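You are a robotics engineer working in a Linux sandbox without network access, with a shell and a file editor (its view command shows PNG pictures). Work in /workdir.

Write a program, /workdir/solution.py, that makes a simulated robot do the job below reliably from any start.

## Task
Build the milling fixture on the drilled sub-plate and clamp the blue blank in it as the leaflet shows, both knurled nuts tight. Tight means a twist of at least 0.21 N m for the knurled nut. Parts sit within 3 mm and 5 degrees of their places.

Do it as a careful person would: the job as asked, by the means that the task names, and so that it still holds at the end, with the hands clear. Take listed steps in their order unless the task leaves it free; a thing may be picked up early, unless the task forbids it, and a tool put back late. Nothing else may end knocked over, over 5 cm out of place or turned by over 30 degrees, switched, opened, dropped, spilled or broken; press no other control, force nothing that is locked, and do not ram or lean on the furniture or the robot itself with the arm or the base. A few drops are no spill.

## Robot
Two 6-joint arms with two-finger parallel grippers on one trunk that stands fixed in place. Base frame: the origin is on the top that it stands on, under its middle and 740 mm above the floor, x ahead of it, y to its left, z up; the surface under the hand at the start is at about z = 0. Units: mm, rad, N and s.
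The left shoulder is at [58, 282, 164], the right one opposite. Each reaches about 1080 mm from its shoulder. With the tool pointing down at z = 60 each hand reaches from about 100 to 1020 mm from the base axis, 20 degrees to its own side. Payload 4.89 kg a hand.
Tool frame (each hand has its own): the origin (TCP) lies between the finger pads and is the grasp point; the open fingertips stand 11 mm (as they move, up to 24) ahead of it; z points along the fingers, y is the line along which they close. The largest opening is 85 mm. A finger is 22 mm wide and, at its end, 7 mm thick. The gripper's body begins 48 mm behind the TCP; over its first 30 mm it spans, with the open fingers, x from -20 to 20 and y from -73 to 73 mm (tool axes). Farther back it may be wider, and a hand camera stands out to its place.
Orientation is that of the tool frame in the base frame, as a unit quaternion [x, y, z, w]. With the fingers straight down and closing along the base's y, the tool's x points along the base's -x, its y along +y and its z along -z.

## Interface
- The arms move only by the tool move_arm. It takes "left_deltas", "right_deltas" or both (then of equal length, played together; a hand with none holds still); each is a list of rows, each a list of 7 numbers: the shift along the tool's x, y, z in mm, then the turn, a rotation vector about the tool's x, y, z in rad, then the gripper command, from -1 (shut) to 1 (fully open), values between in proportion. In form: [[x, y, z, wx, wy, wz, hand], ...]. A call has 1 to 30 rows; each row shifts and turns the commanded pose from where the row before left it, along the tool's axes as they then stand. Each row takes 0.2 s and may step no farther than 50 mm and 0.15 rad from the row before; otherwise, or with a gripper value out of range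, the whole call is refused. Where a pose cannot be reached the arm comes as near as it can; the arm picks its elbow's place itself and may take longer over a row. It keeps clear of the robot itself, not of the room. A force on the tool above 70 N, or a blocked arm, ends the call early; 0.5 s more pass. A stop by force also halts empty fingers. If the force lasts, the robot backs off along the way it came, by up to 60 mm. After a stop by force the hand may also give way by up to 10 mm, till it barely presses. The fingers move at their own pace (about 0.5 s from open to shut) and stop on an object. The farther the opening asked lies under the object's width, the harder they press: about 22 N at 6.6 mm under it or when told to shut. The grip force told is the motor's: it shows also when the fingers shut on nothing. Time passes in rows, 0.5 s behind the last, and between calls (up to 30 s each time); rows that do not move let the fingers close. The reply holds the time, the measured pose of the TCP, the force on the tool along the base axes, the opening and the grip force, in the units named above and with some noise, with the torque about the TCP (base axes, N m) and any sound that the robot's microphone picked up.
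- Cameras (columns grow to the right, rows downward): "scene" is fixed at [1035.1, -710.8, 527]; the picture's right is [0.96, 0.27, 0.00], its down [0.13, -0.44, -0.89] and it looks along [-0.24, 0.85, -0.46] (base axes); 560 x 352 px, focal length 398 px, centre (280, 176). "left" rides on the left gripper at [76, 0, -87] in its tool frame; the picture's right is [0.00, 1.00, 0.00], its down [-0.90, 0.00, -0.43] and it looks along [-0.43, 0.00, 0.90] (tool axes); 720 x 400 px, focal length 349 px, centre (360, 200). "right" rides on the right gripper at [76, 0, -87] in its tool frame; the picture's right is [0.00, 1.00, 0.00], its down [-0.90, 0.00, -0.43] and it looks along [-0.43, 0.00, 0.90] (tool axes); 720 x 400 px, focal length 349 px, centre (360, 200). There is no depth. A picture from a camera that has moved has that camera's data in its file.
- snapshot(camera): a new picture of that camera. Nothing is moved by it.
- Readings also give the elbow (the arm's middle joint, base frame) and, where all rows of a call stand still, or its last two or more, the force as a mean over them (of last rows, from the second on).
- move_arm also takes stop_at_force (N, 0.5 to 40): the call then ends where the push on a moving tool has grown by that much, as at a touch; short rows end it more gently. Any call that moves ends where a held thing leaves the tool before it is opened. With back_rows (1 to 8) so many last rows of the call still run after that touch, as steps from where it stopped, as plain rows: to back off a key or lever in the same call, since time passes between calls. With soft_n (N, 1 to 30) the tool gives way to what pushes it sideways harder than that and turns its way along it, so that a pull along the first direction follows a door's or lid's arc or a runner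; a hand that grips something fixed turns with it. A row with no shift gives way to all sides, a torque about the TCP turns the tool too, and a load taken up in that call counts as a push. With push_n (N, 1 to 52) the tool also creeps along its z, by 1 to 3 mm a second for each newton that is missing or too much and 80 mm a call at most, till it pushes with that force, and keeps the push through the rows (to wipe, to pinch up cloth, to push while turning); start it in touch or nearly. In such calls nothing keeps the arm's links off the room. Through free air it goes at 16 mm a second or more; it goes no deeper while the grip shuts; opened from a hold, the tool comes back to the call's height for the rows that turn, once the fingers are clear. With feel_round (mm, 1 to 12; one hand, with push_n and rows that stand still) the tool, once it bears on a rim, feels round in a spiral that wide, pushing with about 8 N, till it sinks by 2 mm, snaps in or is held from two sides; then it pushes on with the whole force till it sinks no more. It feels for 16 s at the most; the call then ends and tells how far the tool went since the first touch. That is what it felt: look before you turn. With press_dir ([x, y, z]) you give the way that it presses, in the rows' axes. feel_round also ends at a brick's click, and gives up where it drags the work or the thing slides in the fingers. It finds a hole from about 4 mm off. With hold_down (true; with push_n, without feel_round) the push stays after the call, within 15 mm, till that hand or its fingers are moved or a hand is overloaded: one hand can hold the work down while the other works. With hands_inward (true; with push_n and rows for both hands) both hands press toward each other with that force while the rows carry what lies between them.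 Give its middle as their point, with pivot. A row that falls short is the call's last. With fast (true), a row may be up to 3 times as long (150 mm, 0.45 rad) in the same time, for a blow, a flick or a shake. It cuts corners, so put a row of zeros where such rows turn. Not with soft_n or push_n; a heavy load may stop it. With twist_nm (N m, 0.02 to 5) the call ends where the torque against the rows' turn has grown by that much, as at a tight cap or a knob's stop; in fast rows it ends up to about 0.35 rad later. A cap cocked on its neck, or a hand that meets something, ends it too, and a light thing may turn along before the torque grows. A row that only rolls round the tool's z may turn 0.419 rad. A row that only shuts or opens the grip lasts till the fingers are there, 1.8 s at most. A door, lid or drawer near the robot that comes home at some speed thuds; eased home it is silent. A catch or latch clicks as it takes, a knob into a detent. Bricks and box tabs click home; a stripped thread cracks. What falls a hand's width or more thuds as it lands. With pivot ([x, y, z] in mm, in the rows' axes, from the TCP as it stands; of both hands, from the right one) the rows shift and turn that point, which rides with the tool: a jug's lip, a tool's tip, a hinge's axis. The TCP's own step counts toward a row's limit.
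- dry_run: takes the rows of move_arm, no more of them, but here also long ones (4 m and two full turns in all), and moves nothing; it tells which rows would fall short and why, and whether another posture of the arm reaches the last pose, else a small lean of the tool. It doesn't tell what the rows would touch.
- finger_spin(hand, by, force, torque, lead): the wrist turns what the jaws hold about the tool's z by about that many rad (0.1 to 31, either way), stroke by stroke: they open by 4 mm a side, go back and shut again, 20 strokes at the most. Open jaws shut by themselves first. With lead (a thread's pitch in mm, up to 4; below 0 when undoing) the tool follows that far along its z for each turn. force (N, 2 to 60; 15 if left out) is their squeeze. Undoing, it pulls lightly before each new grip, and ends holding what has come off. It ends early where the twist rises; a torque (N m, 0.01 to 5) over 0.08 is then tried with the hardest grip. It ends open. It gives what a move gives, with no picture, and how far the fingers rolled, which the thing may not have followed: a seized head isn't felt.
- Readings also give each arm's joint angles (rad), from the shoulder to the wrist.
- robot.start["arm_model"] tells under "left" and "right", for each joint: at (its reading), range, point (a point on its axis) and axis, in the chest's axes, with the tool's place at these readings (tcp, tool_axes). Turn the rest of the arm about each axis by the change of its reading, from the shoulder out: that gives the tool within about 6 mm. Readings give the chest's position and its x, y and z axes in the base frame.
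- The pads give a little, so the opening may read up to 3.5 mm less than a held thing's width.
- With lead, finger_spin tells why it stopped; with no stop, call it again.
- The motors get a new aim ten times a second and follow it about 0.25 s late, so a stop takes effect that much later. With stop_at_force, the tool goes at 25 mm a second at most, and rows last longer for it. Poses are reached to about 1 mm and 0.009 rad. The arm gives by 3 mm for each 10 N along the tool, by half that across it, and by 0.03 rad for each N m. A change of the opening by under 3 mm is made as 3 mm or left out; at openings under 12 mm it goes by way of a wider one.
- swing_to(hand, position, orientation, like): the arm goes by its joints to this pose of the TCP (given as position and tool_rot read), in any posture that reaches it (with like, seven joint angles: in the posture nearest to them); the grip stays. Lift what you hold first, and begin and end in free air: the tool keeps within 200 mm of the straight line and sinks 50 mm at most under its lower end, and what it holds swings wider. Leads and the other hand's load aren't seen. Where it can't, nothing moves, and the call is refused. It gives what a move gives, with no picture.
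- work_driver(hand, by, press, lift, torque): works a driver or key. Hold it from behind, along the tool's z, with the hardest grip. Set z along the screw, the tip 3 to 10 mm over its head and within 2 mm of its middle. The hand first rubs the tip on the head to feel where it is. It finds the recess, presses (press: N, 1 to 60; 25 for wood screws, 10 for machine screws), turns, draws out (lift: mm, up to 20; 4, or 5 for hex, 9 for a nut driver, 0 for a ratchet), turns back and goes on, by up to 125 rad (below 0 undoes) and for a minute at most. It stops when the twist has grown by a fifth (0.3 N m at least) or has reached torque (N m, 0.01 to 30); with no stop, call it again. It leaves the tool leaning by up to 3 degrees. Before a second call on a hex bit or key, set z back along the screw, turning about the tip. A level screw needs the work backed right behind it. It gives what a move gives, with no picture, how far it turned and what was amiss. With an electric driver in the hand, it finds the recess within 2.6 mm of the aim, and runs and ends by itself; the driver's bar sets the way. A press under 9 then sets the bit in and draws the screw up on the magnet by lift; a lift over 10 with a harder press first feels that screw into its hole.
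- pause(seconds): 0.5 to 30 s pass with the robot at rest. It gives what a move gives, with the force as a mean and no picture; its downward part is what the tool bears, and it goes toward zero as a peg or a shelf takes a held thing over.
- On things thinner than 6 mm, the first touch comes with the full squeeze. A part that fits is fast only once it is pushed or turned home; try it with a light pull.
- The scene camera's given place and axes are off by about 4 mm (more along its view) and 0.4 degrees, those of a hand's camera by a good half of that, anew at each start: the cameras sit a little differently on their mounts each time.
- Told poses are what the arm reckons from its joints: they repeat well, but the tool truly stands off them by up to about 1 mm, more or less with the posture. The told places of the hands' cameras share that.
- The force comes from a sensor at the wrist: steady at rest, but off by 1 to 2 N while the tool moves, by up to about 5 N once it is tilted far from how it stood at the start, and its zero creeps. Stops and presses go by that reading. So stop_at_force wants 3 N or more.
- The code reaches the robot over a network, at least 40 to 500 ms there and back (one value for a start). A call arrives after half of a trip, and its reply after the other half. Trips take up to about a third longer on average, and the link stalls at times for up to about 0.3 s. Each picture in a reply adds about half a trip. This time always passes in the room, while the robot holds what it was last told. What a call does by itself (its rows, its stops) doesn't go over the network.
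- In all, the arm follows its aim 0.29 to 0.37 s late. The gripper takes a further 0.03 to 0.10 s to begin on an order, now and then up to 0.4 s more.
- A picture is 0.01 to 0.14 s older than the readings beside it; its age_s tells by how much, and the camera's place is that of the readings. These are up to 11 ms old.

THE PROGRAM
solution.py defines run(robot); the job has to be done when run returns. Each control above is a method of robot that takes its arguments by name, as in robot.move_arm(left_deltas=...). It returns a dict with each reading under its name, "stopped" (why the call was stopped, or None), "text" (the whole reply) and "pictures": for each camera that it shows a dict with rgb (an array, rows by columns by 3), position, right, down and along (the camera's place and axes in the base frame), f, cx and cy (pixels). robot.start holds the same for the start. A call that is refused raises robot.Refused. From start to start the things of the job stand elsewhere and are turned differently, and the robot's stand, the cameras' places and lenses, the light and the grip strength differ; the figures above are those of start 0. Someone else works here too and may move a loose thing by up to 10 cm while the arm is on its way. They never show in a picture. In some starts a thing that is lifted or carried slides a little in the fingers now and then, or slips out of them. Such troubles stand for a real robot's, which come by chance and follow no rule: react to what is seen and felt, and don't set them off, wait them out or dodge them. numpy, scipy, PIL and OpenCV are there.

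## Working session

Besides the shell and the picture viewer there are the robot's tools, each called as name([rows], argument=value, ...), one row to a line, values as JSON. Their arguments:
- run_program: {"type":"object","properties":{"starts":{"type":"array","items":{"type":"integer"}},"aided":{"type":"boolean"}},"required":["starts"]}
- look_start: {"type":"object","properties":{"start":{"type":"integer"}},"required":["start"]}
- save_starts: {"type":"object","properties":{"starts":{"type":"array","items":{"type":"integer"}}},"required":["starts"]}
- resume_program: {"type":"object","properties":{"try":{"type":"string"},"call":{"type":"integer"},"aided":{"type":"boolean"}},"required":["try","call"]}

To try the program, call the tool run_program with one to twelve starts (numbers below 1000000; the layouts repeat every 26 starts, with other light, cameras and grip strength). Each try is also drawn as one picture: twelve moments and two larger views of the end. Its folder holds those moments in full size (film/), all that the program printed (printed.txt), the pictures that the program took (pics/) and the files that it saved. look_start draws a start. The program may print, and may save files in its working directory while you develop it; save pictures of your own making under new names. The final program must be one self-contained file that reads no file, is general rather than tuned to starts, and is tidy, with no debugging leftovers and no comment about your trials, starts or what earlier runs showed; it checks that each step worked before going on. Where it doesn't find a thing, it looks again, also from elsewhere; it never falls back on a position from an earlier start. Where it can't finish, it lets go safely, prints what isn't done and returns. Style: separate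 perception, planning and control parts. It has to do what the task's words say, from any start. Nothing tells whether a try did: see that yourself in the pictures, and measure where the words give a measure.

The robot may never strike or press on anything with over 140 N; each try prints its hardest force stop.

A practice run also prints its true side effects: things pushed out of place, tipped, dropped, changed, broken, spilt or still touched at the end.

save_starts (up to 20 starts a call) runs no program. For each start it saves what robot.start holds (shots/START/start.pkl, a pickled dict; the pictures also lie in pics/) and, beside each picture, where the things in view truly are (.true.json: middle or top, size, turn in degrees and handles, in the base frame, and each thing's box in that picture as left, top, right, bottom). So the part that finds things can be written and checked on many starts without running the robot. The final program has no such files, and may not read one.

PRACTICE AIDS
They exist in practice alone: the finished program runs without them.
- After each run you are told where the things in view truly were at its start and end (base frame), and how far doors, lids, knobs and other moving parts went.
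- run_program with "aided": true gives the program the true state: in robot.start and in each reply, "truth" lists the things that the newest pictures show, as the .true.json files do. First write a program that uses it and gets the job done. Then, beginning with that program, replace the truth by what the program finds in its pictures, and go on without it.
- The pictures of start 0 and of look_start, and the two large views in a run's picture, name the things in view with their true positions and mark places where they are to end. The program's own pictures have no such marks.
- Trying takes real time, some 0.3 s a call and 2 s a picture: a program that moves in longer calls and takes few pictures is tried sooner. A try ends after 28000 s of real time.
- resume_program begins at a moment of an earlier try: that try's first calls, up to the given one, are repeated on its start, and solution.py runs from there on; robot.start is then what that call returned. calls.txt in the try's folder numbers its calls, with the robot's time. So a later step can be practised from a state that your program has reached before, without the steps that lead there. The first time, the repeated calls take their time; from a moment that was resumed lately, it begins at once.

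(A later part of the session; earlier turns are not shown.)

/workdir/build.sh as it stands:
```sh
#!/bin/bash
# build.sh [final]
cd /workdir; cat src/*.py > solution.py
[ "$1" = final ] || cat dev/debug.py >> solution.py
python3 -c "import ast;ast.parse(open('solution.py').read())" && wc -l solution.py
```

```bash
cd /workdir && cat dev/debug.py dev/sim.py dev/lg dev/lib.py dev/show.py; ls runs | tail -30
```

```text
# ---- DEV ONLY
import pickle as _pickle, time as _time, traceback as _tb, functools as _ft
np.set_printoptions(precision=1, suppress=True, linewidth=200)
_LOG = open('log.txt', 'w'); _S = dict(n=0, t=0, call=0, truth={}, job=None)
def _log(*a): print(f"[{_S['call']} {_S['t']:.0f}]", *a, file=_LOG, flush=True)
def _fmt(v):
    if isinstance(v, np.ndarray) and v.shape == (4, 4):
        return f"{v[:3,3]}y{np.degrees(yaw_of(v)):.1f}t{np.degrees(np.arccos(np.clip(v[2,2],-1,1))):.1f}"
    if isinstance(v, Body): return v.kind + _fmt(v.pose)
    if isinstance(v, Move):
        def ln(f): t = f @ v.grip; return f"{np.degrees(np.arccos(min(1, -t[2, 2]))) * np.sign(-t[2, 0]):.0f}"
        return f"M({v.option.arm.side} c{v.cost:.1f} w{v.width:.0f} lean {ln(v.start)}>{ln(v.goal)} tip{apply(v.grip, (0, 0, fingertip(v.width)))} to {_fmt(v.goal)}{' slide%d' % len(v.option.slides) if v.option.slides else ''})"
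    if isinstance(v, Arm): return v.side
    if isinstance(v, View): return f"v{getattr(v,'n','')}"
    if isinstance(v, (float, np.floating)): return f"{v:.2f}"
    if isinstance(v, (list, tuple)): return '(' + ' '.join(map(_fmt, v)) + ')' if len(v) < 10 else '(..)'
    if isinstance(v, (Job, Reach, Shape, Palette, Option)) or callable(v): return ''
    return str(v)
class _Robot:
    def __init__(s, r): s.r = r; s.start = r.start; s.Refused = r.Refused
    def __getattr__(s, name):
        def call(**kw):
            o = getattr(s.r, name)(**kw); _S['call'] += 1; _S['t'] = o.get('t', _S['t']); _S['last'] = o
            extra = [l for l in o['text'].split('\n') if l and not l.startswith(('left_', 'right_', 't:', 'chest', 'hardest')) and 'joints allow' not in l]
            opts = {k: v for k, v in kw.items() if 'deltas' not in k and k != 'press_dir'}
            if name != 'snapshot':
                side = kw.get('hand') or ('left' if 'left_deltas' in kw else 'right')
                if extra or opts: _log('     ', name, opts, o[side + '_position'], 'f', o[side + '_force'], 'tq', o[side + '_wrist_torque'], 'gap', o[side + '_finger_gap'], *[e[:150] for e in extra])
                arm = _S['job'] and getattr(_S['job'], side)
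                if arm and arm.load and o.get('truth'):
                    T = pose(o[side + '_position'], Rotation.from_quat(o[side + '_tool_rot']).as_matrix())
                    c = [x for x in o['truth'] if arm.load.kind in x['name']]
                    if c:
                        x = min(c, key=lambda x: np.linalg.norm(np.array(x['centre']) - T[:3, 3])); r = apply(inverse(T), x['centre'])
                        if _S.get('held') is arm.load and np.linalg.norm(r - _S['rel']) > 2.0: _log('SLID', arm.load.kind, 'tool', r - _S['rel'], 'base', T[:3, :3] @ (r - _S['rel']), 'tilt', x['tilt'], 'at', x['centre'])
                        _S['held'], _S['rel'] = arm.load, r
            return o
        return call
def _truth(kind, near):
    t = _S['last'].get('truth')
    if not t: return ''
    c = [x for x in t if {'strap': 'strap', 'stand': 'leaflet'}.get(kind, kind) in x['name']]
    if not c: return 'TRUTH none'
    x = min(c, key=lambda x: np.linalg.norm(np.array(x['centre']) - near))
    return f"TRUTH {x['centre']} y{x['yaw']} t{x['tilt']} z{x['foot_top_z']}"
def _wrap(owner, name, before=False, args=True):
    f = owner[name] if isinstance(owner, dict) else getattr(owner, name)
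    @_ft.wraps(f)
    def g(*a, **k):
        if before: _log('>', name, *map(_fmt, a))
        t = _time.process_time()
        try: r = f(*a, **k)
        except Setback as e: _log('!!', name, e); raise
        t = _time.process_time() - t
        if not before:
            tail = ''
            if name == 'locate': tail = _truth(a[1], r[0][:3, 3])
            if name == 'identify': tail = _fmt(a[0]) + a[1] + ' mid' + str(apply(r[0], SHAPES[a[1]].middle)) + _truth(a[1], r[0][:3, 3])
            if name == 'find_strays': tail = _fmt(a[0])
            if name == 'find_held': tail = 'world ' + _fmt(a[0].tool @ r[0]) + _truth(a[1].kind, a[0].tool[:3, 3])
            if name != 'locate' or sys._getframe(1).f_code.co_name in ('sight',):
                _log('  ', name, *(map(_fmt, a) if args else ()), '=>', _fmt(r), tail, f'{t:.1f}s' if t > 1 else '')
        return r
    if isinstance(owner, dict): owner[name] = g
    else: setattr(owner, name, g)
import sys
_look = Arm.look
def _look2(s):
    v = _look(s); _S['n'] += 1; v.n = _S['n']; o = _S['last']
    _pickle.dump(dict(pictures=o['pictures'], truth=o.get('truth'), err=s.mount_error, gap=s.gap, tool=v.tool, palette=s.palette and (s.palette.table, s.palette.metal),
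                      load=s.load and (s.load.kind, s.load.pose), bodies=[(b.kind, b.pose) for b in _S['job'].bodies()]), open(f'v{v.n}.pkl', 'wb'))
    return v
Arm.look = _look2
for _n in ('locate', 'find_held', 'find_stand', 'refit_stand', 'find_plate', 'find_rack', 'find_pegs', 'find_loose', 'calibrate', 'identify', 'find_strays'):
    if _n in globals() and _n != 'refit_stand': _wrap(globals(), _n, args=_n in ('locate', 'find_held', 'find_stand'))
for _n in ('grasp', 'put', 'drag', 'slide_once', 'screw_on', 'tighten', 'let_go', 'set_aside', 'search', 'inspect'):
    if hasattr(Job, _n): _wrap(Job, _n, before=True)
_wrap(Job, 'plan', args=False)
_init = Job.__init__
def _init2(s, r): _init(s, r); _S['job'] = s
Job.__init__ = _init2
_print = print
def print(*a, **k):
    _print(*a, **k)
    if 'file' not in k: _log('PRINT', *a)
_run = run
def run(robot):
    try: _run(_Robot(robot))
    except Exception: _log(_tb.format_exc()); print(_tb.format_exc()[-600:])
    _log('END cpu', round(_time.process_time()))
exec(open('/workdir/dev/lib.py').read())
from types import SimpleNamespace as NS
ST=pickle.load(open('/workdir/shots/0/start.pkl','rb'))
def ln(v,f): t=f@v.grip; return f"{np.degrees(np.arccos(min(1,-t[2,2])))*np.sign(-t[2,0]):.0f}"
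def fm(v): return f"{v.option.arm.side[0]} c{v.cost:.1f} w{v.width:.0f} {ln(v,v.start)}>{ln(v,v.goal)} {v.goal[:3,3].round().astype(int).tolist()}t{np.degrees(np.arccos(v.goal[2,2].clip(-1,1))):.0f}{' S%d'%len(v.option.slides) if v.option.slides else ''}"
def fake(n,rng=None,noise=0):
    j=Job.__new__(Job); B=layout(n)
    if rng is not None:
        off=flat_pose(*rng.normal(0,noise,2),0,0)
        for b in B: b.pose=off@b.pose
    j.left,j.right=(NS(side=s,reach=Reach(ST,s)) for s in ('left','right'))
    j.plate,j.rack=B[:2]; j.stands={b:b.pose for b in B if b.kind=='stand'}; j.loose=[b for b in B[2:] if b.kind!='stand']; j.placed=[]; j.steps=list(STEPS); j.shunned=[]; j.latest=None
    j.holes=[b.pose for b in j.loose if b.kind in PEGS]+[j.plate.pose@p for k,p in STEPS if k in PEGS]
    return j
def route_ok(j,part,m):
    r=m.option.arm.reach; obs=m.option.obstacles; load=Body(part.kind,inverse(m.grip))
    a=raised(m.start@m.grip,clearing_height(part.kind,m.start,obs)); b=raised(m.goal@m.grip,clearing_height(part.kind,m.goal,obs))
    return r.route(a,b,m.width,obs,load) is not None
def step(j,part=None,most=6):
    kind,place=j.steps[0]; goal=j.plate.pose@place; out=[]
    part=part or min((b for b in j.loose if b.kind==kind),key=lambda b:apart(b.pose,goal))
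    for _ in range(most):
        t=time.time(); m,drag=j.plan(part,goal)
        if m is None: out.append('NONE'); break
        for s,p in m.option.slides.items(): s.pose=p
        out.append(('DRAG %d '%np.degrees(wrap(yaw_of(m.goal)-yaw_of(m.start))) if drag else '' if route_ok(j,part,m) else 'NOROUTE ')+fm(m)+f' {time.time()-t:.0f}s'); part.pose=standard(kind,m.goal)
        if sits_at(kind,part.pose,goal): break
    else: out.append('LOOP')
    part.pose=goal; j.loose.remove(part); j.placed.append(part); j.steps.pop(0)
    return kind+': '+' | '.join(out)
if __name__=='__main__' and sys.argv[0].endswith('sim.py'):
    for n in map(int,sys.argv[1:]):
        j=fake(n); print('layout',n,dict(j.missing()))
        while j.steps: print('  ',step(j),flush=True)
#!/bin/bash
# lg run-dir-glob [sed range]
sed -n "${2:-1,\$}p" /workdir/runs/$1/log.txt | sed 's/; the commanded pose.*//; s/stopped in row/STOP/; s/the force on the tool changed by as much as was asked//; s/(right hand)://; s/(left hand)://; s/move_arm//; s/the [a-z]* tool went since the first touch/went/; s/t0\.0//g; s/(\.\.) [0-9.]* [0-9.]*//; s/   */ /g; s/prior None//; s/stop_at_force/saf/; s/\[ */[/g; s/it sank and bears again, or is held from two sides/sank/' | cut -c1-${W:-210}
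import glob,pickle,json,sys,time
for _f in sorted(glob.glob('/workdir/src/*.py')): exec(compile(open(_f).read(),_f,'exec'))
np.set_printoptions(precision=2,suppress=True,linewidth=200)
MOUNT=pose((76,0,-87),Rotation.from_matrix(np.array([[0,1,0],[-.9026,0,-.4305],[-.4305,0,.9026]]).T).as_matrix())
def getview(path,err=np.eye(4),gap=85.0):
    if path.endswith('.pkl'):
        o=pickle.load(open(path,'rb')); pic=list(o['pictures'].values())[0]
    else:
        pic=json.load(open(path[:-4]+'.json')); pic['rgb']=cv2.imread(path)[...,::-1].copy(); o={}
    v=View(pic,err,None,gap); v.tool=v.told@inverse(MOUNT); v.raw=pic['rgb']; v.truth=o.get('truth'); return v
def overlay(view,items,blockers=(),zoom=4,half=60,centre=None,gamma=0.8):
    c=view.project(apply(items[0][1],SHAPES[items[0][0]].middle)) if centre is None else np.array(centre)
    hw,hh=(half,half) if np.isscalar(half) else half
    M=np.array([[zoom,0,(hw-c[0])*zoom],[0,zoom,(hh-c[1])*zoom]],float)
    im=cv2.warpAffine(((view.raw/255.)**gamma*255).astype(np.uint8),M,(int(2*hw*zoom),int(2*hh*zoom)),flags=cv2.INTER_CUBIC)
    for k,fr in items:
        e=view.visible_edges(SHAPES[k],fr,blockers)
        for p in view.project(apply(fr,e[:,:3]))*zoom+M[:,2]: cv2.circle(im,(round(p[0]),round(p[1])),1 if zoom>=2 else 0,(255,0,255),-1)
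    return im
def sheet(ims,cols,path='/workdir/pics/m.png'):
    h=max(i.shape[0] for i in ims); w=max(i.shape[1] for i in ims); rows=-(-len(ims)//cols)
    W=np.zeros((rows*h,cols*w,3),np.uint8)
    for k,i in enumerate(ims): W[(k//cols)*h:(k//cols)*h+i.shape[0],(k%cols)*w:(k%cols)*w+i.shape[1]]=i
    cv2.imwrite(path,W[...,::-1])
KIND={'heel post':'post','locating pin':'pin','rest button':'button','milling blank':'blank','strap clamp':'strap','thick washer':'washer','knurled nut':'nut','leaflet':'stand'}
def truth_bodies(things):
    out=[]
    for t in things:
        k=KIND.get(t['name'])
        if not k: continue
        x,y,z=t['centre']; yaw=deg(t['yaw'])
        if k in PEGS: f=flat_pose(x,y,t['foot_top_z'][0]+SHANK)
        elif k=='stand': f=flat_pose(x,y,0,yaw-np.pi/2)
        elif k=='strap': f=flat_pose(x,y,t['foot_top_z'][0],yaw+np.pi)
        else: f=flat_pose(x,y,t['foot_top_z'][0],yaw)
        out.append(Body(k,f))
    return out
def layout(n):
    things=[]
    for f in sorted(glob.glob(f'/workdir/shots/{n%26}/pics/*.true.json')):
        for t in json.load(open(f))['things']:
            if not any(t['centre']==u['centre'] for u in things): things.append(t)
    b=truth_bodies(things)
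    if sum(x.kind=='stand' for x in b)<2: b.append(Body('stand',flat_pose(214,110,0,np.pi)))
    return [Body('plate',flat_pose(835,110,0,np.pi/2)),Body('rack',flat_pose(840,-190,0,np.pi/2))]+b
def rv(run,n):
    o=pickle.load(open(glob.glob(f'/workdir/runs/{run}*/v{n}.pkl')[0],'rb')); pic=list(o['pictures'].values())[0]
    v=View(pic,o['err'],o['tool'],o['gap']); v.raw=pic['rgb']; v.truth=o['truth']; v.bodies=[Body(*b[:2]) for b in o['bodies']]
    v.palette=o['palette'] and Palette(*o['palette']); v.load=o['load'] and Body(*o['load']); return v
def full(v,extra=(),zoom=1):
    return overlay(v,[(b.kind,b.pose) for b in list(v.bodies)+list(extra)],zoom=zoom,half=(360,200),centre=(360,200),gamma=1)
exec(open('/workdir/dev/lib.py').read())
sheet([full(rv(sys.argv[1],n)) for n in sys.argv[2:]],2)
007_start0
008_start6
008_start8
009_start6
009_start8
010_start6
010_start8
011_start10
012_start6
013_start26
014_start27
015_start27
016_start27
017_start28
018_start27
018_start28
019_start27
019_start28
020_start26
020_start29
020_start30
020_start31
020_start32
020_start33
020_start34
020_start35
021_start53
021_start54
021_start57
021_start58
```

```bash
cd /workdir && ./build.sh
```

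```text
2047 solution.py
```

run_program(starts=[26,30], aided=true)

```text
start 26: the program ran to its end; ended at 2805 s after 1108 calls; force stops 0; side effects: none; picture: runs/022_start26/film.png
truly, at the start (base frame, mm): heel post middle [815.0, -256.0, 34.0], turned -180.0 degrees; heel post middle [815.0, -212.0, 34.0], turned -180.0 degrees; locating pin middle [815.0, -168.0, 26.0], turned -180.0 degrees; locating pin middle [815.0, -124.0, 26.0], turned -180.0 degrees; rest button middle [865.0, -256.0, 18.0], turned -180.0 degrees; rest button middle [865.0, -212.0, 18.0], turned -180.0 degrees; rest button middle [865.0, -168.0, 18.0], turned -180.0 degrees; milling blank middle [993.0, 107.0, 12.0], turned 75.0 degrees; strap clamp middle [723.0, 313.0, 6.0], turned 121.0 degrees; thick washer middle [933.0, 344.0, 4.0], turned 153.0 degrees; strap clamp middle [828.0, 408.0, 6.0], turned 97.0 degrees; thick washer middle [930.0, 389.0, 4.0], turned 177.0 degrees; knurled nut middle [1000.0, 360.0, 9.0], turned -153.0 degrees; knurled nut middle [953.0, 289.0, 9.0], turned 158.0 degrees; leaflet middle [547.0, 125.0, 133.0], turned 83.0 degrees; calculator middle [500.0, 580.0, 10.0], turned 76.0 degrees
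truly, at the end (base frame, mm): heel post middle [835.0, -18.0, 40.0], turned -120.0 degrees; heel post middle [835.0, 238.0, 40.0], turned 166.0 degrees; rest button middle [819.0, 52.0, 24.0], turned 46.0 degrees; milling blank middle [835.0, 110.0, 48.0], turned 90.0 degrees; strap clamp middle [835.0, 13.0, 66.0], turned -90.0 degrees; thick washer middle [834.0, 18.0, 76.0], turned 138.0 degrees; strap clamp middle [836.0, 207.0, 66.0], turned 91.0 degrees; thick washer middle [834.0, 202.0, 76.0], turned 177.0 degrees; knurled nut middle [835.0, 202.0, 89.0], turned -8.0 degrees; knurled nut middle [835.0, 18.0, 89.0], turned 102.0 degrees
Trying again: the right arm was stopped on its way: stopped in row 4 (right hand): the held thing left the tool; the commanded pose is now the measured one.
Trying again: the button has slipped out of the fingers.
Trying again: the left arm was stopped on its way: stopped in row 6 (left hand): the held thing left the tool; the commanded pose is now the measured one.
Trying again: the nut does not come tight.
Trying again: the nut does not come tight.
Trying again: the nut does not come tight.
Trying again: the nut does not come tight.
Setback: a nut could not be put in its place.
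Not done: still to be fitted are nut.

start 30: the program ran to its end; ended at 2652 s after 1111 calls; force stops 0; side effects: none; picture: runs/022_start30/film.png
truly, at the start (base frame, mm): heel post middle [815.0, -256.0, 34.0], turned -180.0 degrees; heel post middle [815.0, -212.0, 34.0], turned -180.0 degrees; locating pin middle [815.0, -168.0, 26.0], turned -180.0 degrees; locating pin middle [815.0, -124.0, 26.0], turned -180.0 degrees; rest button middle [865.0, -256.0, 18.0], turned -180.0 degrees; rest button middle [865.0, -212.0, 18.0], turned -180.0 degrees; rest button middle [865.0, -168.0, 18.0], turned -180.0 degrees; milling blank middle [951.0, 30.0, 12.0], turned 93.0 degrees; strap clamp middle [743.0, 327.0, 6.0], turned 68.0 degrees; thick washer middle [969.0, 312.0, 4.0], turned 158.0 degrees; strap clamp middle [824.0, 360.0, 6.0], turned 114.0 degrees; thick washer middle [913.0, 304.0, 4.0], turned -159.0 degrees; knurled nut middle [931.0, 366.0, 9.0], turned 170.0 degrees; knurled nut middle [1032.0, 332.0, 9.0], turned -174.0 degrees; leaflet middle [551.0, 34.0, 133.0], turned 107.0 degrees; leaflet middle [214.0, 110.0, 133.0], turned -90.0 degrees
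truly, at the end (base frame, mm): heel post middle [835.0, -18.0, 40.0], turned 100.0 degrees; heel post middle [835.0, 238.0, 40.0], turned -166.0 degrees; rest button middle [819.0, 52.0, 24.0], turned -180.0 degrees; milling blank middle [835.0, 111.0, 48.0], turned 90.0 degrees; strap clamp middle [836.0, 13.0, 66.0], turned -90.0 degrees; thick washer middle [835.0, 203.0, 76.0], turned 158.0 degrees; strap clamp middle [835.0, 207.0, 66.0], turned 90.0 degrees; thick washer middle [835.0, 19.0, 76.0], turned -179.0 degrees; knurled nut middle [835.0, 18.0, 89.0], turned 110.0 degrees; knurled nut middle [835.0, 202.0, 89.0], turned -7.0 degrees
truly, parts that move: brown mailer tuck flap turns from 90 (shut) to 0 (open) degrees: -0 at the start, -0 to -0 on the way, -0 at the end
Trying again: the left arm was stopped on its way: stopped in row 5 (left hand): the held thing left the tool; the commanded pose is now the measured one.
Trying again: the post does not go home.
Done: the fixture is built and both nuts are tight.
```

```bash
cd /workdir && W=200 dev/lg 022_start26 | grep -v "saf': 6.0\|   locate" | head -190
```

```text
[6 13] find_plate => [837.2 107.9 0. ]y90.2 
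[9 17] find_stand v2 (plate[837.2 107.9 0. ]y90.2) => stand[548.6 124.6 -0. ]y-6.2 
[12 22] find_stand v3 (plate[837.2 107.9 0. ]y90.2 stand[548.6 124.6 -0. ]y-6.2) => stand[214.9 105.1 -0. ]y-179.6 
[24 44] calibrate => ([2. -1.6 0.6]y-0.1 [836. 110.5 -0. ]y90.4 0.73) 1.6s
[27 51] find_loose => ((0.84 blank[993.6 108.2 -0. ]y75.8) (0.76 strap[722.9 312.7 -0. ]y-58.4) (0.73 strap[827. 407.9 0. ]y-83.4)) 
[30 56] find_loose => ((0.82 blank[995.4 107.8 0. ]y75.8) (0.72 strap[725. 312.5 -0. ]y-58.6) (0.73 strap[829. 407.4 -0. ]y-83.0) (0.79 nut[955. 289.5 -0. ]y165.7) (0.75 washer[933.3 344.2 0. ]y29.8) 
[43 84] calibrate => ([1.4 -1.5 1.9]y-0.2t0.1 [834.7 110.3 0. ]y90.1 0.59) 
[46 90] find_rack => rack[839.9 -189.4 -0. ]y89.9 
[49 94] find_pegs => (post[815.5 -211.3 18. ]y89.9 post[815.5 -255.2 18. ]y89.9 pin[815.3 -123.5 18. ]y89.9 pin[815. -167.2 18. ]y89.9 button[865.1 -211.3 18. ]y89.9 button[865.5 -255.8 18. ]y89.9 but
[49 94] plan => (M(right c7.6 w16 lean -45>-45 tip[-5.7 0. 9.5] to [834.6 168.3 24. ]y-104.9) False) 
[49 94] > grasp button[865.2 -167.5 18. ]y89.9 M(right c7.6 w16 lean -45>-45 tip[-5.7 0. 9.5] to [834.6 168.3 24. ]y-104.9)
[53 101] locate v16 button [865.2 -167.5 18. ]y-75.1 => ([865. -166.7 18. ]y-75.1 0.76) TRUTH [865.0, -168.0, 18.0] y-180.0 t0 z[6.0, 30.0] 
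[60 116] > put right [834.6 168.3 24. ]y-104.9
[62 120] {} [837.4, -96.3, 95.5] f [-1.1, -1.0, -0.1] tq [0.14, -0.12, -0.08] gap 0.0 STOP 4 the held thing left the tool
[62 120] SLID button tool [-49.9 5.5 12. ] base [8.2 -26.9 -43.3] tilt 90 at [845.0, -113.0, 26.0]
[62 120] !! put the right arm was stopped on its way: STOP 4 the held thing left the tool
[62 120] PRINT Trying again: the right arm was stopped on its way: STOP 4 the held thing left the tool
[62 120] > let_go right
[65 126] > search [837.4 -96.3 0. ]
[70 132] find_strays => ([846. -114. 24.]) v17 
[70 132] > inspect [846. -114. 24.]
[73 136] find_strays => ([845.5 -113. 24. ]) v18 
[76 141] find_strays => ([845.9 -113.4 24. ]) v19 
[79 146] find_strays => ([817.5 -111.2 48. ] [788.2 -247.2 14. ]) v20 
[79 146] identify => ([846.1 -112.5 25.8]y119.5t90.0 0.69) (v18 v19 v20)button mid[845.8 -112.1 25.8]TRUTH [846.0, -113.0, 26.0] y-151.0 t90 z[15.0, 37.0] 5.3s
[79 146] plan => (M(right c11.2 w16 lean 38>-53 tip[0.4 0. 6.3] to [834.6 168.3 24. ]y-119.9) False) 4.3s
[79 146] > grasp button[846.1 -112.5 25.8]y119.5t90.0 M(right c11.2 w16 lean 38>-53 tip[0.4 0. 6.3] to [834.6 168.3 24. ]y-119.9)
[83 162] locate v21 button [846.1 -112.5 25.8]y119.5t90.0 => ([846.4 -112.7 25.8]y119.6t90.0 0.55) TRUTH [846.0, -113.0, 26.0] y-151.0 t90 z[15.0, 37.0] 
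[91 178] > put right [834.6 168.3 24. ]y-119.9
[96 190] find_held v22 button[-4.9 0. 28.8]y180.0t127.5 => ([-5. 0.6 28.9]y-180.0t127.5 0.58) world [834.3 168.6 48. ]y-120.0t0.2TRUTH [833.0, 169.0, 48.0] y-176.0 t4 z[35.0, 60.0] 
[100 197] {'saf': 5.0} [823.8, 151.2, 57.7] f [-0.2, -0.6, 0.2] tq [0.14, -0.14, -0.07] gap 15.6 STOP 6 
[101 203] {'push_n': 10.0, 'feel_round': 4.0} [826.4, 148.7, 53.1] f [-0.7, -0.6, -0.8] tq [0.12, -0.11, -0.05] gap 0.0 went: [2.8, -2.1, -4.5] STOP 4 the held thing left the tool
[101 203] SLID button tool [4.3 19.9 4.7] base [20.4 -4.5 0.6] tilt 90 at [856.0, 162.0, 32.0]
[102 205] SLID button tool [-21.3 18.2 -1.1] base [8.8 -21. -16.3] tilt 90 at [865.0, 141.0, 32.0]
[103 206] SLID button tool [-1.1 3. -1. ] base [1.9 -2.8 -0.3] tilt 90 at [865.0, 141.0, 32.0]
[103 206] !! put the button has slipped out of the fingers
[103 206] PRINT Trying again: the button has slipped out of the fingers.
[103 206] > let_go right
[106 212] > search [824.7 151.5 0. ]
[111 218] find_strays => ([868.2 142. 32. ]) v23 
[111 218] > inspect [868.2 142. 32. ]
[114 226] find_strays => ([867.3 142.1 32. ]) v24 
[117 231] find_strays => ([866.3 139. 32. ]) v25 
[121 241] find_strays => ([867.9 141.7 32. ]) v26 
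[121 241] identify => ([864.8 140.9 31.8]y-158.8t90.0 0.54) (v24 v25 v26)button mid[865.3 141.1 31.8]TRUTH [865.0, 141.0, 32.0] y-69.0 t90 z[22.0, 42.0] 4.8s
[121 241] plan => (M(left c16.0 w16 lean -15>-15 tip[-3.6 0. 10.1] to [725.2 -39.6 8. ]y60.0t90.0) False) 123.3s
[121 241] > grasp button[864.8 140.9 31.8]y-158.8t90.0 M(left c16.0 w16 lean -15>-15 tip[-3.6 0. 10.1] to [725.2 -39.6 8. ]y60.0t90.0)
[126 286] locate v27 button [864.8 140.9 31.8]y-158.8t90.0 => ([865.4 140.8 31.8]y21.6t90.0 0.61) TRUTH [865.0, 141.0, 32.0] y-69.0 t90 z[22.0, 42.0] 
[133 299] > put left [725.2 -39.6 8. ]y60.0t90.0
[138 314] find_held v28 button[-8.4 0. 18.3]y0.0t75.0 => ([-10. 0.6 18.2]y-0.1t74.9 0.66) world [726.1 -37.8 22.2]y-53.9t90.1TRUTH [726.0, -38.0, 23.0] y150.0 t90 z[13.0, 33.0] 
[140 318] {'saf': 5.0} [722.9, -44.2, 27.7] f [-0.3, 0.8, 5.2] tq [-0.12, 0.04, 0.03] gap 16.1
[144 324] locate v29 button [725.2 -39.6 8. ]y60.0t90.0 => ([727.8 -40.9 8. ]y-119.5t90.0 0.59) TRUTH [727.0, -41.0, 8.0] y150.0 t90 z[-3.0, 19.0] 
[144 324] plan => (M(right c10.4 w16 lean -53>38 tip[2.3 0. 4.9] to [834.6 168.3 24. ]y-119.9) False) 4.2s
[144 324] > grasp button[727.8 -40.9 8. ]y-119.5t90.0 M(right c10.4 w16 lean -53>38 tip[2.3 0. 4.9] to [834.6 168.3 24. ]y-119.9)
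[149 342] locate v30 button [727.8 -40.9 8. ]y-119.5t90.0 => ([728.2 -40.3 8. ]y-120.0t90.0 0.57) TRUTH [727.0, -41.0, 8.0] y150.0 t90 z[-3.0, 19.0] 
[156 356] > put right [834.6 168.3 24. ]y-119.9
[161 369] find_held v31 button[0.7 0. 29.9]y0.0t142.5 => ([-0.2 0.7 29.9]y0.0t142.3 0.67) world [834.5 170.5 49.2]y-119.8t0.4TRUTH [834.0, 169.0, 50.0] y-66.0 t1 z[38.0, 62.0] 
[163 373] {'saf': 5.0} [826.3, 151.6, 56.0] f [0.0, -0.3, -1.1] tq [0.13, -0.11, -0.05] gap 16.1 STOP 7 
[164 391] {'push_n': 10.0, 'feel_round': 4.0} [827.2, 151.6, 49.7] f [-7.6, -5.7, 8.2] tq [-0.09, 0.02, -0.02] gap 16.1 went: [1.0, -0.1, 0.1]
[165 393] {'saf': 10.0} [827.3, 151.7, 49.8] f [-2.7, -2.4, 0.9] tq [-0.01, -0.01, -0.01] gap 16.1 STOP 5 
[169 399] locate v32 button [834.6 168.3 24. ]y-119.9 => ([833.9 165.7 24. ]y-119.9 0.44) TRUTH [835.0, 168.0, 24.0] y-71.0 t0 z[12.0, 36.0] 
[169 399] plan => (M(right c6.1 w16 lean -15>-15 tip[-3.5 0. 4.4] to [850.7 52.3 24. ]y-119.9) False) 
[169 399] > grasp button[865.1 -211.3 18. ]y89.9 M(right c6.1 w16 lean -15>-15 tip[-3.5 0. 4.4] to [850.7 52.3 24. ]y-119.9)
[172 407] locate v33 button [865.1 -211.3 18. ]y-60.1 => ([864.9 -211.4 18. ]y-60.1 0.77) TRUTH [865.0, -212.0, 18.0] y-180.0 t0 z[6.0, 30.0] 
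[180 423] > put right [850.7 52.3 24. ]y-119.9
[184 431] find_held v34 button[-4.4 0. 27.5]y180.0t165.0 => ([-7.5 0.6 31.8]y180.0t165.0 0.76) world [849.5 51.6 43.1]y-120.1t0.1TRUTH [850.0, 52.0, 48.0] y120.0 t0 z[36.0, 60.0] 
[188 439] {'saf': 5.0} [849.6, 50.7, 62.4] f [1.2, -2.6, 0.8] tq [0.01, -0.13, -0.02] gap 16.1 STOP 9 
[189 441] {'saf': 10.0} [850.2, 50.3, 53.5] f [2.3, -3.4, 0.7] tq [-0.12, -0.1, 0.0] gap 16.1
[192 447] > inspect [850.7 52.3 24.5]
[197 453] find_strays => ([852. 52. 32.]) v35 
[200 459] find_strays => ([849.4 53.5 32. ]) v36 
[203 464] find_strays => ([848. 50.6 32. ]) v37 
[203 464] identify => ([851.7 52.1 24. ]y90.1 0.54) (v35 v36 v37)button mid[851.7 52.1 24.5]TRUTH [851.0, 52.0, 24.0] y120.0 t0 z[12.0, 36.0] 4.0s
[203 464] plan => (M(right c6.1 w16 lean -15>-15 tip[-3.5 0. 4.4] to [818.7 52.3 24. ]y-179.9) False) 
[203 464] > grasp button[865.5 -255.8 18. ]y89.9 M(right c6.1 w16 lean -15>-15 tip[-3.5 0. 4.4] to [818.7 52.3 24. ]y-179.9)
[207 476] locate v38 button [865.5 -255.8 18. ]y-45.1 => ([864.8 -255.5 18. ]y-45.1 0.74) TRUTH [865.0, -256.0, 18.0] y-180.0 t0 z[6.0, 30.0] 
[216 493] > put right [818.7 52.3 24. ]y-179.9
[221 508] find_held v39 button[-4.9 0. 28. ]y180.0t165.0 => ([-7.6 0.6 32.3]y180.0t165.0 0.73) world [817.2 52.4 43. ]y180.0t0.4TRUTH [818.0, 53.0, 48.0] y45.0 t1 z[36.0, 60.0] 
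[223 512] {'saf': 5.0} [817.7, 52.0, 62.3] f [-1.4, -0.6, 1.0] tq [-0.04, -0.06, 0.01] gap 15.6 STOP 8 
[224 514] {'saf': 10.0} [817.5, 52.0, 62.3] f [-0.4, -0.5, -0.3] tq [0.0, -0.04, -0.02] gap 15.6 STOP 5 
[227 520] > inspect [818.7 52.3 24.5]
[232 526] find_strays => ([819.2 51.5 32. ]) v40 
[235 532] find_strays => ([818.7 49.4 32. ]) v41 
[238 537] find_strays => ([815.9 50.7 32. ]) v42 
[238 537] identify => ([819.1 52. 24. ]y90.1 0.51) (v40 v41 v42)button mid[819.1 52. 24.5]TRUTH [819.0, 52.0, 24.0] y46.0 t0 z[12.0, 36.0] 4.9s
[238 537] plan => (M(right c7.3 w16 lean -30>-30 tip[-4.6 0. 7.1] to [834.6 134.3 24. ]y-119.9) False) 1.5s
[238 537] > grasp pin[815.3 -123.5 18. ]y89.9 M(right c7.3 w16 lean -30>-30 tip[-4.6 0. 7.1] to [834.6 134.3 24. ]y-119.9)
[242 551] locate v43 pin [815.3 -123.5 18. ]y-60.1 => ([814.7 -122.5 18. ]y-60.1 0.72) TRUTH [815.0, -124.0, 26.0] y-180.0 t0 z[6.0, 46.0] 
[250 567] > put right [834.6 134.3 24. ]y-119.9
[255 577] find_held v44 pin[-7.3 0. 28.6]y180.0t150.0 => ([-9.1 0.7 28.6]y180.0t149.9 0.64) world [834. 133.3 46.7]y-120.0t0.1TRUTH [833.0, 133.0, 56.0] y120.0 t0 z[36.0, 76.0] 
[258 583] {'saf': 5.0} [831.8, 128.5, 61.9] f [1.3, -2.3, -0.8] tq [0.03, -0.18, -0.03] gap 16.1 STOP 7 
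[259 601] {'push_n': 10.0, 'feel_round': 4.0} [833.1, 127.9, 52.0] f [-6.8, -5.3, 8.3] tq [-0.13, -0.01, -0.06] gap 16.1 went: [1.3, -0.5, -0.3]
[263 607] locate v45 pin [834.6 134.3 24. ]y-119.9 => ([836.1 134.6 24. ]y-119.9 0.63) TRUTH [835.0, 134.0, 32.0] y124.0 t0 z[12.0, 52.0] 
[263 607] plan => (M(right c6.5 w16 lean -22>-23 tip[-5.7 0. 5.7] to [834.7 86.3 24. ]y-104.9) False) 
[263 607] > grasp pin[815. -167.2 18. ]y89.9 M(right c6.5 w16 lean -22>-23 tip[-5.7 0. 5.7] to [834.7 86.3 24. ]y-104.9)
[266 618] locate v46 pin [815. -167.2 18. ]y74.9 => ([814. -167.9 18. ]y74.9 0.62) TRUTH [815.0, -168.0, 26.0] y-180.0 t0 z[6.0, 46.0] 
[273 632] > put right [834.7 86.3 24. ]y-104.9
[278 645] find_held v47 pin[-7.5 0. 27.5]y180.0t157.5 => ([-6.6 0.8 27.6]y180.0t157.4 0.38) world [834.9 87.2 47.5]y-104.9t0.3TRUTH [834.0, 87.0, 56.0] y0.0 t2 z[36.0, 76.0] 
[281 651] {'saf': 5.0} [832.9, 81.6, 63.8] f [-0.2, -0.7, 0.9] tq [0.04, -0.05, 0.0] gap 16.1 STOP 6 
[282 654] {'push_n': 10.0, 'feel_round': 4.0} [834.2, 81.5, 51.7] f [-1.0, -0.9, 0.7] tq [0.07, -0.12, -0.02] gap 16.1 went: [1.3, -0.2, -12.0] STOP 4 sank
[286 660] locate v48 pin [834.7 86.3 24. ]y-104.9 => ([835.9 86.5 24. ]y-104.9 0.68) TRUTH [835.0, 86.0, 32.0] y0.0 t0 z[12.0, 52.0] 
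[286 660] plan => (M(right c10.5 w20 lean -0>0 tip[0. 0. 12.] to [834.8 -17.7 24. ]y60.1) False) 3.1s
[286 660] > grasp post[815.5 -211.3 18. ]y89.9 M(right c10.5 w20 lean -0>0 tip[0. 0. 12.] to [834.8 -17.7 24. ]y60.1)
[291 673] locate v49 post [815.5 -211.3 18. ]y-0.1 => ([814.2 -211.4 18. ]y-0.1 0.61) TRUTH [815.0, -212.0, 34.0] y-180.0 t0 z[6.0, 61.0] 
[299 689] > put right [834.8 -17.7 24. ]y60.1
[302 694] find_held v50 post[-0.1 0. 36.3]y180.0t180.0 => ([0.1 0.9 36.5]y180.0t179.8 0.50) world [833.6 -17.2 47. ]y60.0t0.2TRUTH [835.0, -17.0, 63.0] y-120.0 t1 z[35.0, 91.0] 
[306 702] {'saf': 5.0} [835.1, -18.9, 70.5] f [-1.5, -0.5, 0.0] tq [-0.1, -0.02, 0.0] gap 19.9 STOP 7 
[307 705] {'push_n': 10.0, 'feel_round': 4.0} [834.9, -19.7, 60.0] f [-0.7, 0.2, 0.9] tq [-0.04, -0.03, 0.02] gap 19.9 went: [0.0, -0.6, -10.2] STOP 4 sank
[311 710] locate v51 post [834.8 -17.7 24. ]y60.1 => ([834.3 -18.6 24. ]y60.1 0.49) TRUTH [835.0, -18.0, 40.0] y-120.0 t0 z[12.0, 67.0] 
[311 710] plan => (M(left c6.3 w20 lean -23>-23 tip[-4.6 0. 12.9] to [834.5 238.3 24. ]y120.1) False) 
[311 710] > grasp post[834.8 -17.7 24. ]y60.1 M(left c6.3 w20 lean -23>-23 tip[-4.6 0. 12.9] to [834.5 238.3 24. ]y120.1)
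[316 726] locate v52 post [834.8 -17.7 24. ]y-164.9 => ([835. -17.9 24. ]y-164.9 0.62) TRUTH [835.0, -18.0, 40.0] y-120.0 t0 z[12.0, 67.0] 
[324 742] > put left [834.5 238.3 24. ]y120.1
[330 762] find_held v53 post[-8.9 0. 35.1]y180.0t157.5 => ([-8.9 0.4 35.1]y180.0t157.1 0.44) world [834.8 238.7 48.6]y120.2t0.4TRUTH [834.0, 239.0, 64.0] y165.0 t0 z[36.0, 91.0] 
[333 769] {'saf': 5.0} [832.1, 243.2, 59.6] f [0.6, 0.7, -0.4] tq [-0.26, 0.05, -0.07] gap 19.6 STOP 10 
[337 774] locate v54 post [834.5 238.3 24. ]y120.1 => ([835.4 239. 24. ]y120.1 0.70) TRUTH [835.0, 238.0, 40.0] y165.0 t0 z[12.0, 67.0] 
[337 774] plan => (M(right c4.2 w20 lean 0>0 tip[0. 0. 12.] to [834.8 -17.7 24. ]y60.1) False) 
[337 774] > grasp post[815.5 -255.2 18. ]y89.9 M(right c4.2 w20 lean 0>0 tip[0. 0. 12.] to [834.8 -17.7 24. ]y60.1)
[340 785] locate v55 post [815.5 -255.2 18. ]y-0.1 => ([814.1 -255.5 18. ]y-0.1 0.60) TRUTH [815.0, -256.0, 34.0] y-180.0 t0 z[6.0, 61.0] 
[346 798] > put right [834.8 -17.7 24. ]y60.1
[349 803] find_held v56 post[0.1 0. 37.1]y180.0t180.0 => ([0.6 0.9 37.3]y-180.0t179.7 0.48) world [834.1 -16.8 46.8]y59.8t0.7TRUTH [835.0, -16.0, 63.0] y-120.0 t1 z[35.0, 91.0] 
[353 810] {'saf': 5.0} [835.6, -18.5, 71.4] f [-1.7, -1.6, 0.7] tq [0.02, -0.06, -0.01] gap 19.9 STOP 6 
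[354 813] {'push_n': 10.0, 'feel_round': 4.0} [834.9, -19.0, 60.7] f [-1.1, -0.5, 1.3] tq [-0.02, -0.11, 0.0] gap 19.9 went: [-0.9, -0.8, -10.9] STOP 4 sank
[358 819] locate v57 post [834.8 -17.7 24. ]y60.1 => ([834.3 -18.3 24. ]y60.1 0.49) TRUTH [835.0, -18.0, 40.0] y-120.0 t0 z[12.0, 67.0] 
[358 819] plan => (M(left c3.2 w70 lean 22>22 tip[-0. -10.2 28.1] to [953.6 148.2 -0. ]y90.8 slide2) True) 4.5s
[358 819] > slide_once stand[547.2 127.1 -0. ]y-6.0 [547.2 -95. -0. ]y-6.0
[364 843] {'saf': 4.0} [492.1, 133.3, 263.8] f [0.6, 0.4, -0.3] tq [-0.15, 0.11, -0.08] gap 49.9
[377 867] > slide_once stand[214.7 108.8 0. ]y-179.8 [214.7 -95. 0. ]y-179.8
[382 881] {'saf': 4.0} [270.5, 109.1, 264.3] f [0.9, 1.8, 2.6] tq [-0.14, -0.1, 0.18] gap 50.4
[395 906] > drag blank[993.6 108.2 -0. ]y75.8 M(left c3.2 w70 lean 22>22 tip[-0. -10.2 28.1] to [953.6 148.2 -0. ]y90.8 slide2)
[399 915] locate v60 blank [993.6 108.2 -0. ]y75.8 => ([993.8 107.6 -0.2]y76.0 0.70) TRUTH [993.0, 107.0, 12.0] y75.0 t0 z[0.0, 24.0] 
[403 923] {'saf': 4.0} [997.4, 107.1, 43.2] f [-0.3, 0.7, 0.0] tq [-0.14, -0.04, -0.05] gap 70.3 STOP 6 
[409 938] locate v61 blank [953.6 148.2 -0. ]y90.8 => ([955.3 145.3 -0.1]y86.7 0.74) TRUTH [954.0, 145.0, 12.0] y86.0 t0 z[0.0, 24.0] 
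[409 938] plan => (M(left c6.5 w54 lean -38>-37 tip[-7.5 0. 8.4] to [834.7 110.3 36. ]y90.1) False) 
[409 938] > grasp blank[955.3 145.3 -0.1]y86.7 M(left c6.5 w54 lean -38>-37 tip[-7.5 0. 8.4] to [834.7 110.3 36. ]y90.1)
[413 947] locate v62 blank [955.3 145.3 -0.1]y86.7 => ([954.5 145.4 -0.1]y86.5 0.70) TRUTH [954.0, 145.0, 12.0] y86.0 t0 z[0.0, 24.0] 
[421 963] > put left [834.7 110.3 36. ]y90.1
[426 972] find_held v63 blank[-11.2 0. 22.9]y180.0t142.5 => ([-12. 0.4 23.3]y-179.9t142.4 0.63) world [834.9 110.5 64. ]y89.9t0.2TRUTH [835.0, 110.0, 76.0] y90.0 t0 z[64.0, 88.0] 
[428 978] {'saf': 5.0} [834.8, 114.5, 60.9] f [0.1, 0.9, 2.3] tq [-0.44, 0.09, -0.14] gap 54.0
[432 984] locate v64 blank [834.7 110.3 36. ]y90.1 => ([835.2 109.4 35.9]y90.3 0.58) TRUTH [835.0, 109.0, 48.0] y90.0 t0 z[36.0, 60.0] 
[432 984] plan => (M(left c5.3 w26 lean 0>0 tip[-6. 0. 1.5] to [834.8 13.3 60. ]y90.1) False) 
[432 984] > grasp strap[722.9 312.7 -0. ]y-58.4 M(left c5.3 w26 lean 0>0 tip[-6. 0. 1.5] to [834.8 13.3 60. ]y90.1)
[436 993] locate v65 strap [722.9 312.7 -0. ]y-58.4 => ([724.5 313.7 -0.1]y-58.4 0.72) TRUTH [723.0, 313.0, 6.0] y121.0 t0 z[0.0, 12.0] 
[444 1009] > put left [834.8 13.3 60. ]y90.1
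[450 1022] find_held v66 strap[-6.5 0. 25.2]y180.0t180.0 => ([-7.3 0.5 25.5]y179.9t179.3 0.60) world [834.9 13.7 99.6]y90.4t0.7TRUTH [834.0, 13.0, 106.0] y-90.0 t0 z[100.0, 112.0] 
[452 1029] {'saf': 5.0} [835.2, 6.4, 85.3] f [-0.5, 0.7, 3.5] tq [-0.19, -0.01, 0.02] gap 25.9
[456 1034] locate v67 strap [834.8 13.3 60. ]y90.1 => ([835.6 13.1 59.9]y90.5 0.74) TRUTH [835.0, 13.0, 66.0] y-90.0 t0 z[60.0, 72.0] 
[456 1034] plan => (M(left c4.7 w26 lean 0>-0 tip[-6. 0. 1.5] to [834.5 207.3 60. ]y-89.9) False) 
[456 1034] > grasp strap[829. 407.4 -0. ]y-83.0 M(left c4.7 w26 lean 0>-0 tip[-6. 0. 1.5] to [834.5 207.3 60. ]y-89.9)
[459 1043] locate v68 strap [829. 407.4 -0. ]y-83.0 => ([828.9 408.2 -0.1]y-83.2 0.71) TRUTH [828.0, 408.0, 6.0] y97.0 t0 z[0.0, 12.0] 
[468 1060] > put left [834.5 207.3 60. ]y-89.9
[470 1064] {} [820.7, 305.5, 99.2] f [0.2, 1.5, 0.1] tq [-0.21, 0.05, -0.01] gap 0.0 STOP 6 the held thing left the tool
[470 1064] SLID strap tool [43.8 -9.8 72.9] base [-11.9 43.5 -72.8] tilt 0 at [809.0, 343.0, 6.0]
[470 1064] !! put the left arm was stopped on its way: STOP 6 the held thing left the tool
[470 1064] PRINT Trying again: the left arm was stopped on its way: STOP 6 the held thing left the tool
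[470 1064] > let_go left
[473 1070] > search [820.7 305.5 0. ]
[478 1076] find_strays => ([809.1 345.1 8. ]) v69 
[478 1076] > inspect [809.1 345.1 8. ]
[481 1080] find_strays => ([808.9 345.9 8. ] [845.7 206.6 66. ]) v70 
[484 1085] find_strays => ([806.7 350.5 8. ] [817.1 189.1 32. ]) v71 
[487 1091] find_strays => ([809.3 347.9 8. ]) v72 
[487 1091] identify => ([810.2 342.7 -0.2]y-68.0 0.81) (v70 v71 v72)strap mid[810.2 342.7 5.8]TRUTH [809.0, 343.0, 6.0] y112.0 t0 z[0.0, 12.0] 24.2s
[487 1091] plan => (M(left c4.6 w26 lean -0>-0 tip[-6. 0. 1.5] to [834.5 207.3 60. ]y-89.9) False) 
[487 1091] > grasp strap[810.2 342.7 -0.2]y-68.0 M(left c4.6 w26 lean -0>-0 tip[-6. 0. 1.5] to [834.5 207.3 60. ]y-89.9)
[491 1122] locate v73 strap [810.2 342.7 -0.2]y-68.0 => ([810.1 342.5 -0.2]y-68.2 0.75) TRUTH [809.0, 343.0, 6.0] y112.0 t0 z[0.0, 12.0] 
[499 1138] > put left [834.5 207.3 60. ]y-89.9
[504 1145] find_held v74 strap[-6.6 0. 25.4]y180.0t180.0 => ([-7.2 0.6 25.9]y179.9t179.7 0.77) world [835.1 208.2 100.3]y-89.6t0.2TRUTH [834.0, 208.0, 107.0] y90.0 t0 z[101.0, 113.0] 
[507 1151] {'saf': 5.0} [834.6, 213.8, 109.4] f [0.1, 0.4, -1.8] tq [-0.15, -0.07, 0.01] gap 25.9 STOP 7 
[508 1160] {'push_n': 10.0, 'feel_round': 4.0} [835.7, 213.2, 85.4] f [-1.1, 1.6, -0.1] tq [-0.27, 0.02, 0.02] gap 25.9 went: [1.2, -0.4, -0.2] STOP 4 sank
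[512 1165] locate v75 strap [834.5 207.3 60. ]y-89.9 => ([836.7 207.4 59.9]y-88.9 0.73) TRUTH [836.0, 207.0, 66.0] y91.0 t0 z[60.0, 72.0] 
[512 1165] plan => (M(left c5.0 w23 lean 0>0 tip[0. 0. 1.5] to [834.8 18.3 72. ]y-14.9) False) 1.1s
[512 1165] > grasp washer[933.3 344.2 0. ]y29.8 M(left c5.0 w23 lean 0>0 tip[0. 0. 1.5] to [834.8 18.3 72. ]y-14.9)
[516 1173] locate v76 washer [933.3 344.2 0. ]y-0.2 => ([933.5 344.5 0. ]y-0.2 0.62) TRUTH [933.0, 344.0, 4.0] y153.0 t0 z[0.0, 8.0] 
[523 1187] > put left [834.8 18.3 72. ]y-14.9
[527 1195] find_held v77 washer[-0.4 0. 25.5]y180.0t180.0 => ([-0.1 0.5 25.4]y180.0t179.9 0.75) world [835.7 18.7 99.9]y-14.6t0.3TRUTH [835.0, 18.0, 103.0] y139.0 t0 z[99.0, 107.0] 
[531 1204] {'saf': 5.0} [834.9, 17.4, 97.7] f [-0.2, 1.2, 1.3] tq [-0.14, -0.02, 0.03] gap 22.8 STOP 12 
[535 1209] locate v78 washer [834.8 18.3 72. ]y-14.9 => ([835.3 17.9 72. ]y-14.9 0.74) TRUTH [835.0, 18.0, 76.0] y139.0 t0 z[72.0, 80.0] 
[535 1209] plan => (M(left c4.6 w23 lean 0>0 tip[0. 0. 1.5] to [834.5 202.3 72. ]y0.1) False) 
[535 1209] > grasp washer[930.9 388.7 0. ]y29.4 M(left c4.6 w23 lean 0>0 tip[0. 0. 1.5] to [834.5 202.3 72. ]y0.1)
[537 1214] locate v79 washer [930.9 388.7 0. ]y-0.6 => ([931.2 388.9 0. ]y-0.6 0.64) TRUTH [930.0, 389.0, 4.0] y177.0 t0 z[0.0, 8.0] 
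[543 1227] > put left [834.5 202.3 72. ]y0.1
[547 1233] find_held v80 washer[0.2 0. 26. ]y180.0t180.0 => ([0.5 0.4 25.8]y-180.0t179.7 0.77) world [834.1 202.4 100.6]y0.3t0.5TRUTH [834.0, 202.0, 104.0] y178.0 t1 z[100.0, 108.0] 
[549 1239] {'saf': 5.0} [835.5, 202.1, 98.3] f [-0.2, 1.6, 1.8] tq [-0.22, 0.01, 0.03] gap 22.8 STOP 12 
[553 1244] locate v81 washer [834.5 202.3 72. ]y0.1 => ([835. 202.4 72. ]y0.1 0.68) TRUTH [834.0, 202.0, 76.0] y177.0 t0 z[72.0, 80.0] 
[553 1244] plan => (M(left c5.3 w30 lean 0>0 tip[0. 0. 4.5] to [834.8 18.3 80. ]y-14.9) False) 1.0s
[553 1244] > grasp nut[955. 289.5 -0. ]y165.7 M(left c5.3 w30 lean 0>0 tip[0. 0. 4.5] to [834.8 18.3 80. ]y-14.9)
[557 1251] locate v82 nut [955. 289.5 -0. ]y0.7 => ([954.6 289.6 -0. ]y0.7 0.53) TRUTH [953.0, 289.0, 9.0] y158.0 t0 z[0.0, 18.0] 
[563 1264] > screw_on left [834.8 18.3 80. ]y-14.9
[566 1269] find_held v83 nut[0.4 0. 28. ]y180.0t180.0 => ([0.3 -0.2 28.1]y180.0t180.0 0.42) world [834.7 17.7 101.6]y-14.7t0.3TRUTH [834.0, 18.0, 110.0] y143.0 t1 z[101.0, 120.0] 
```

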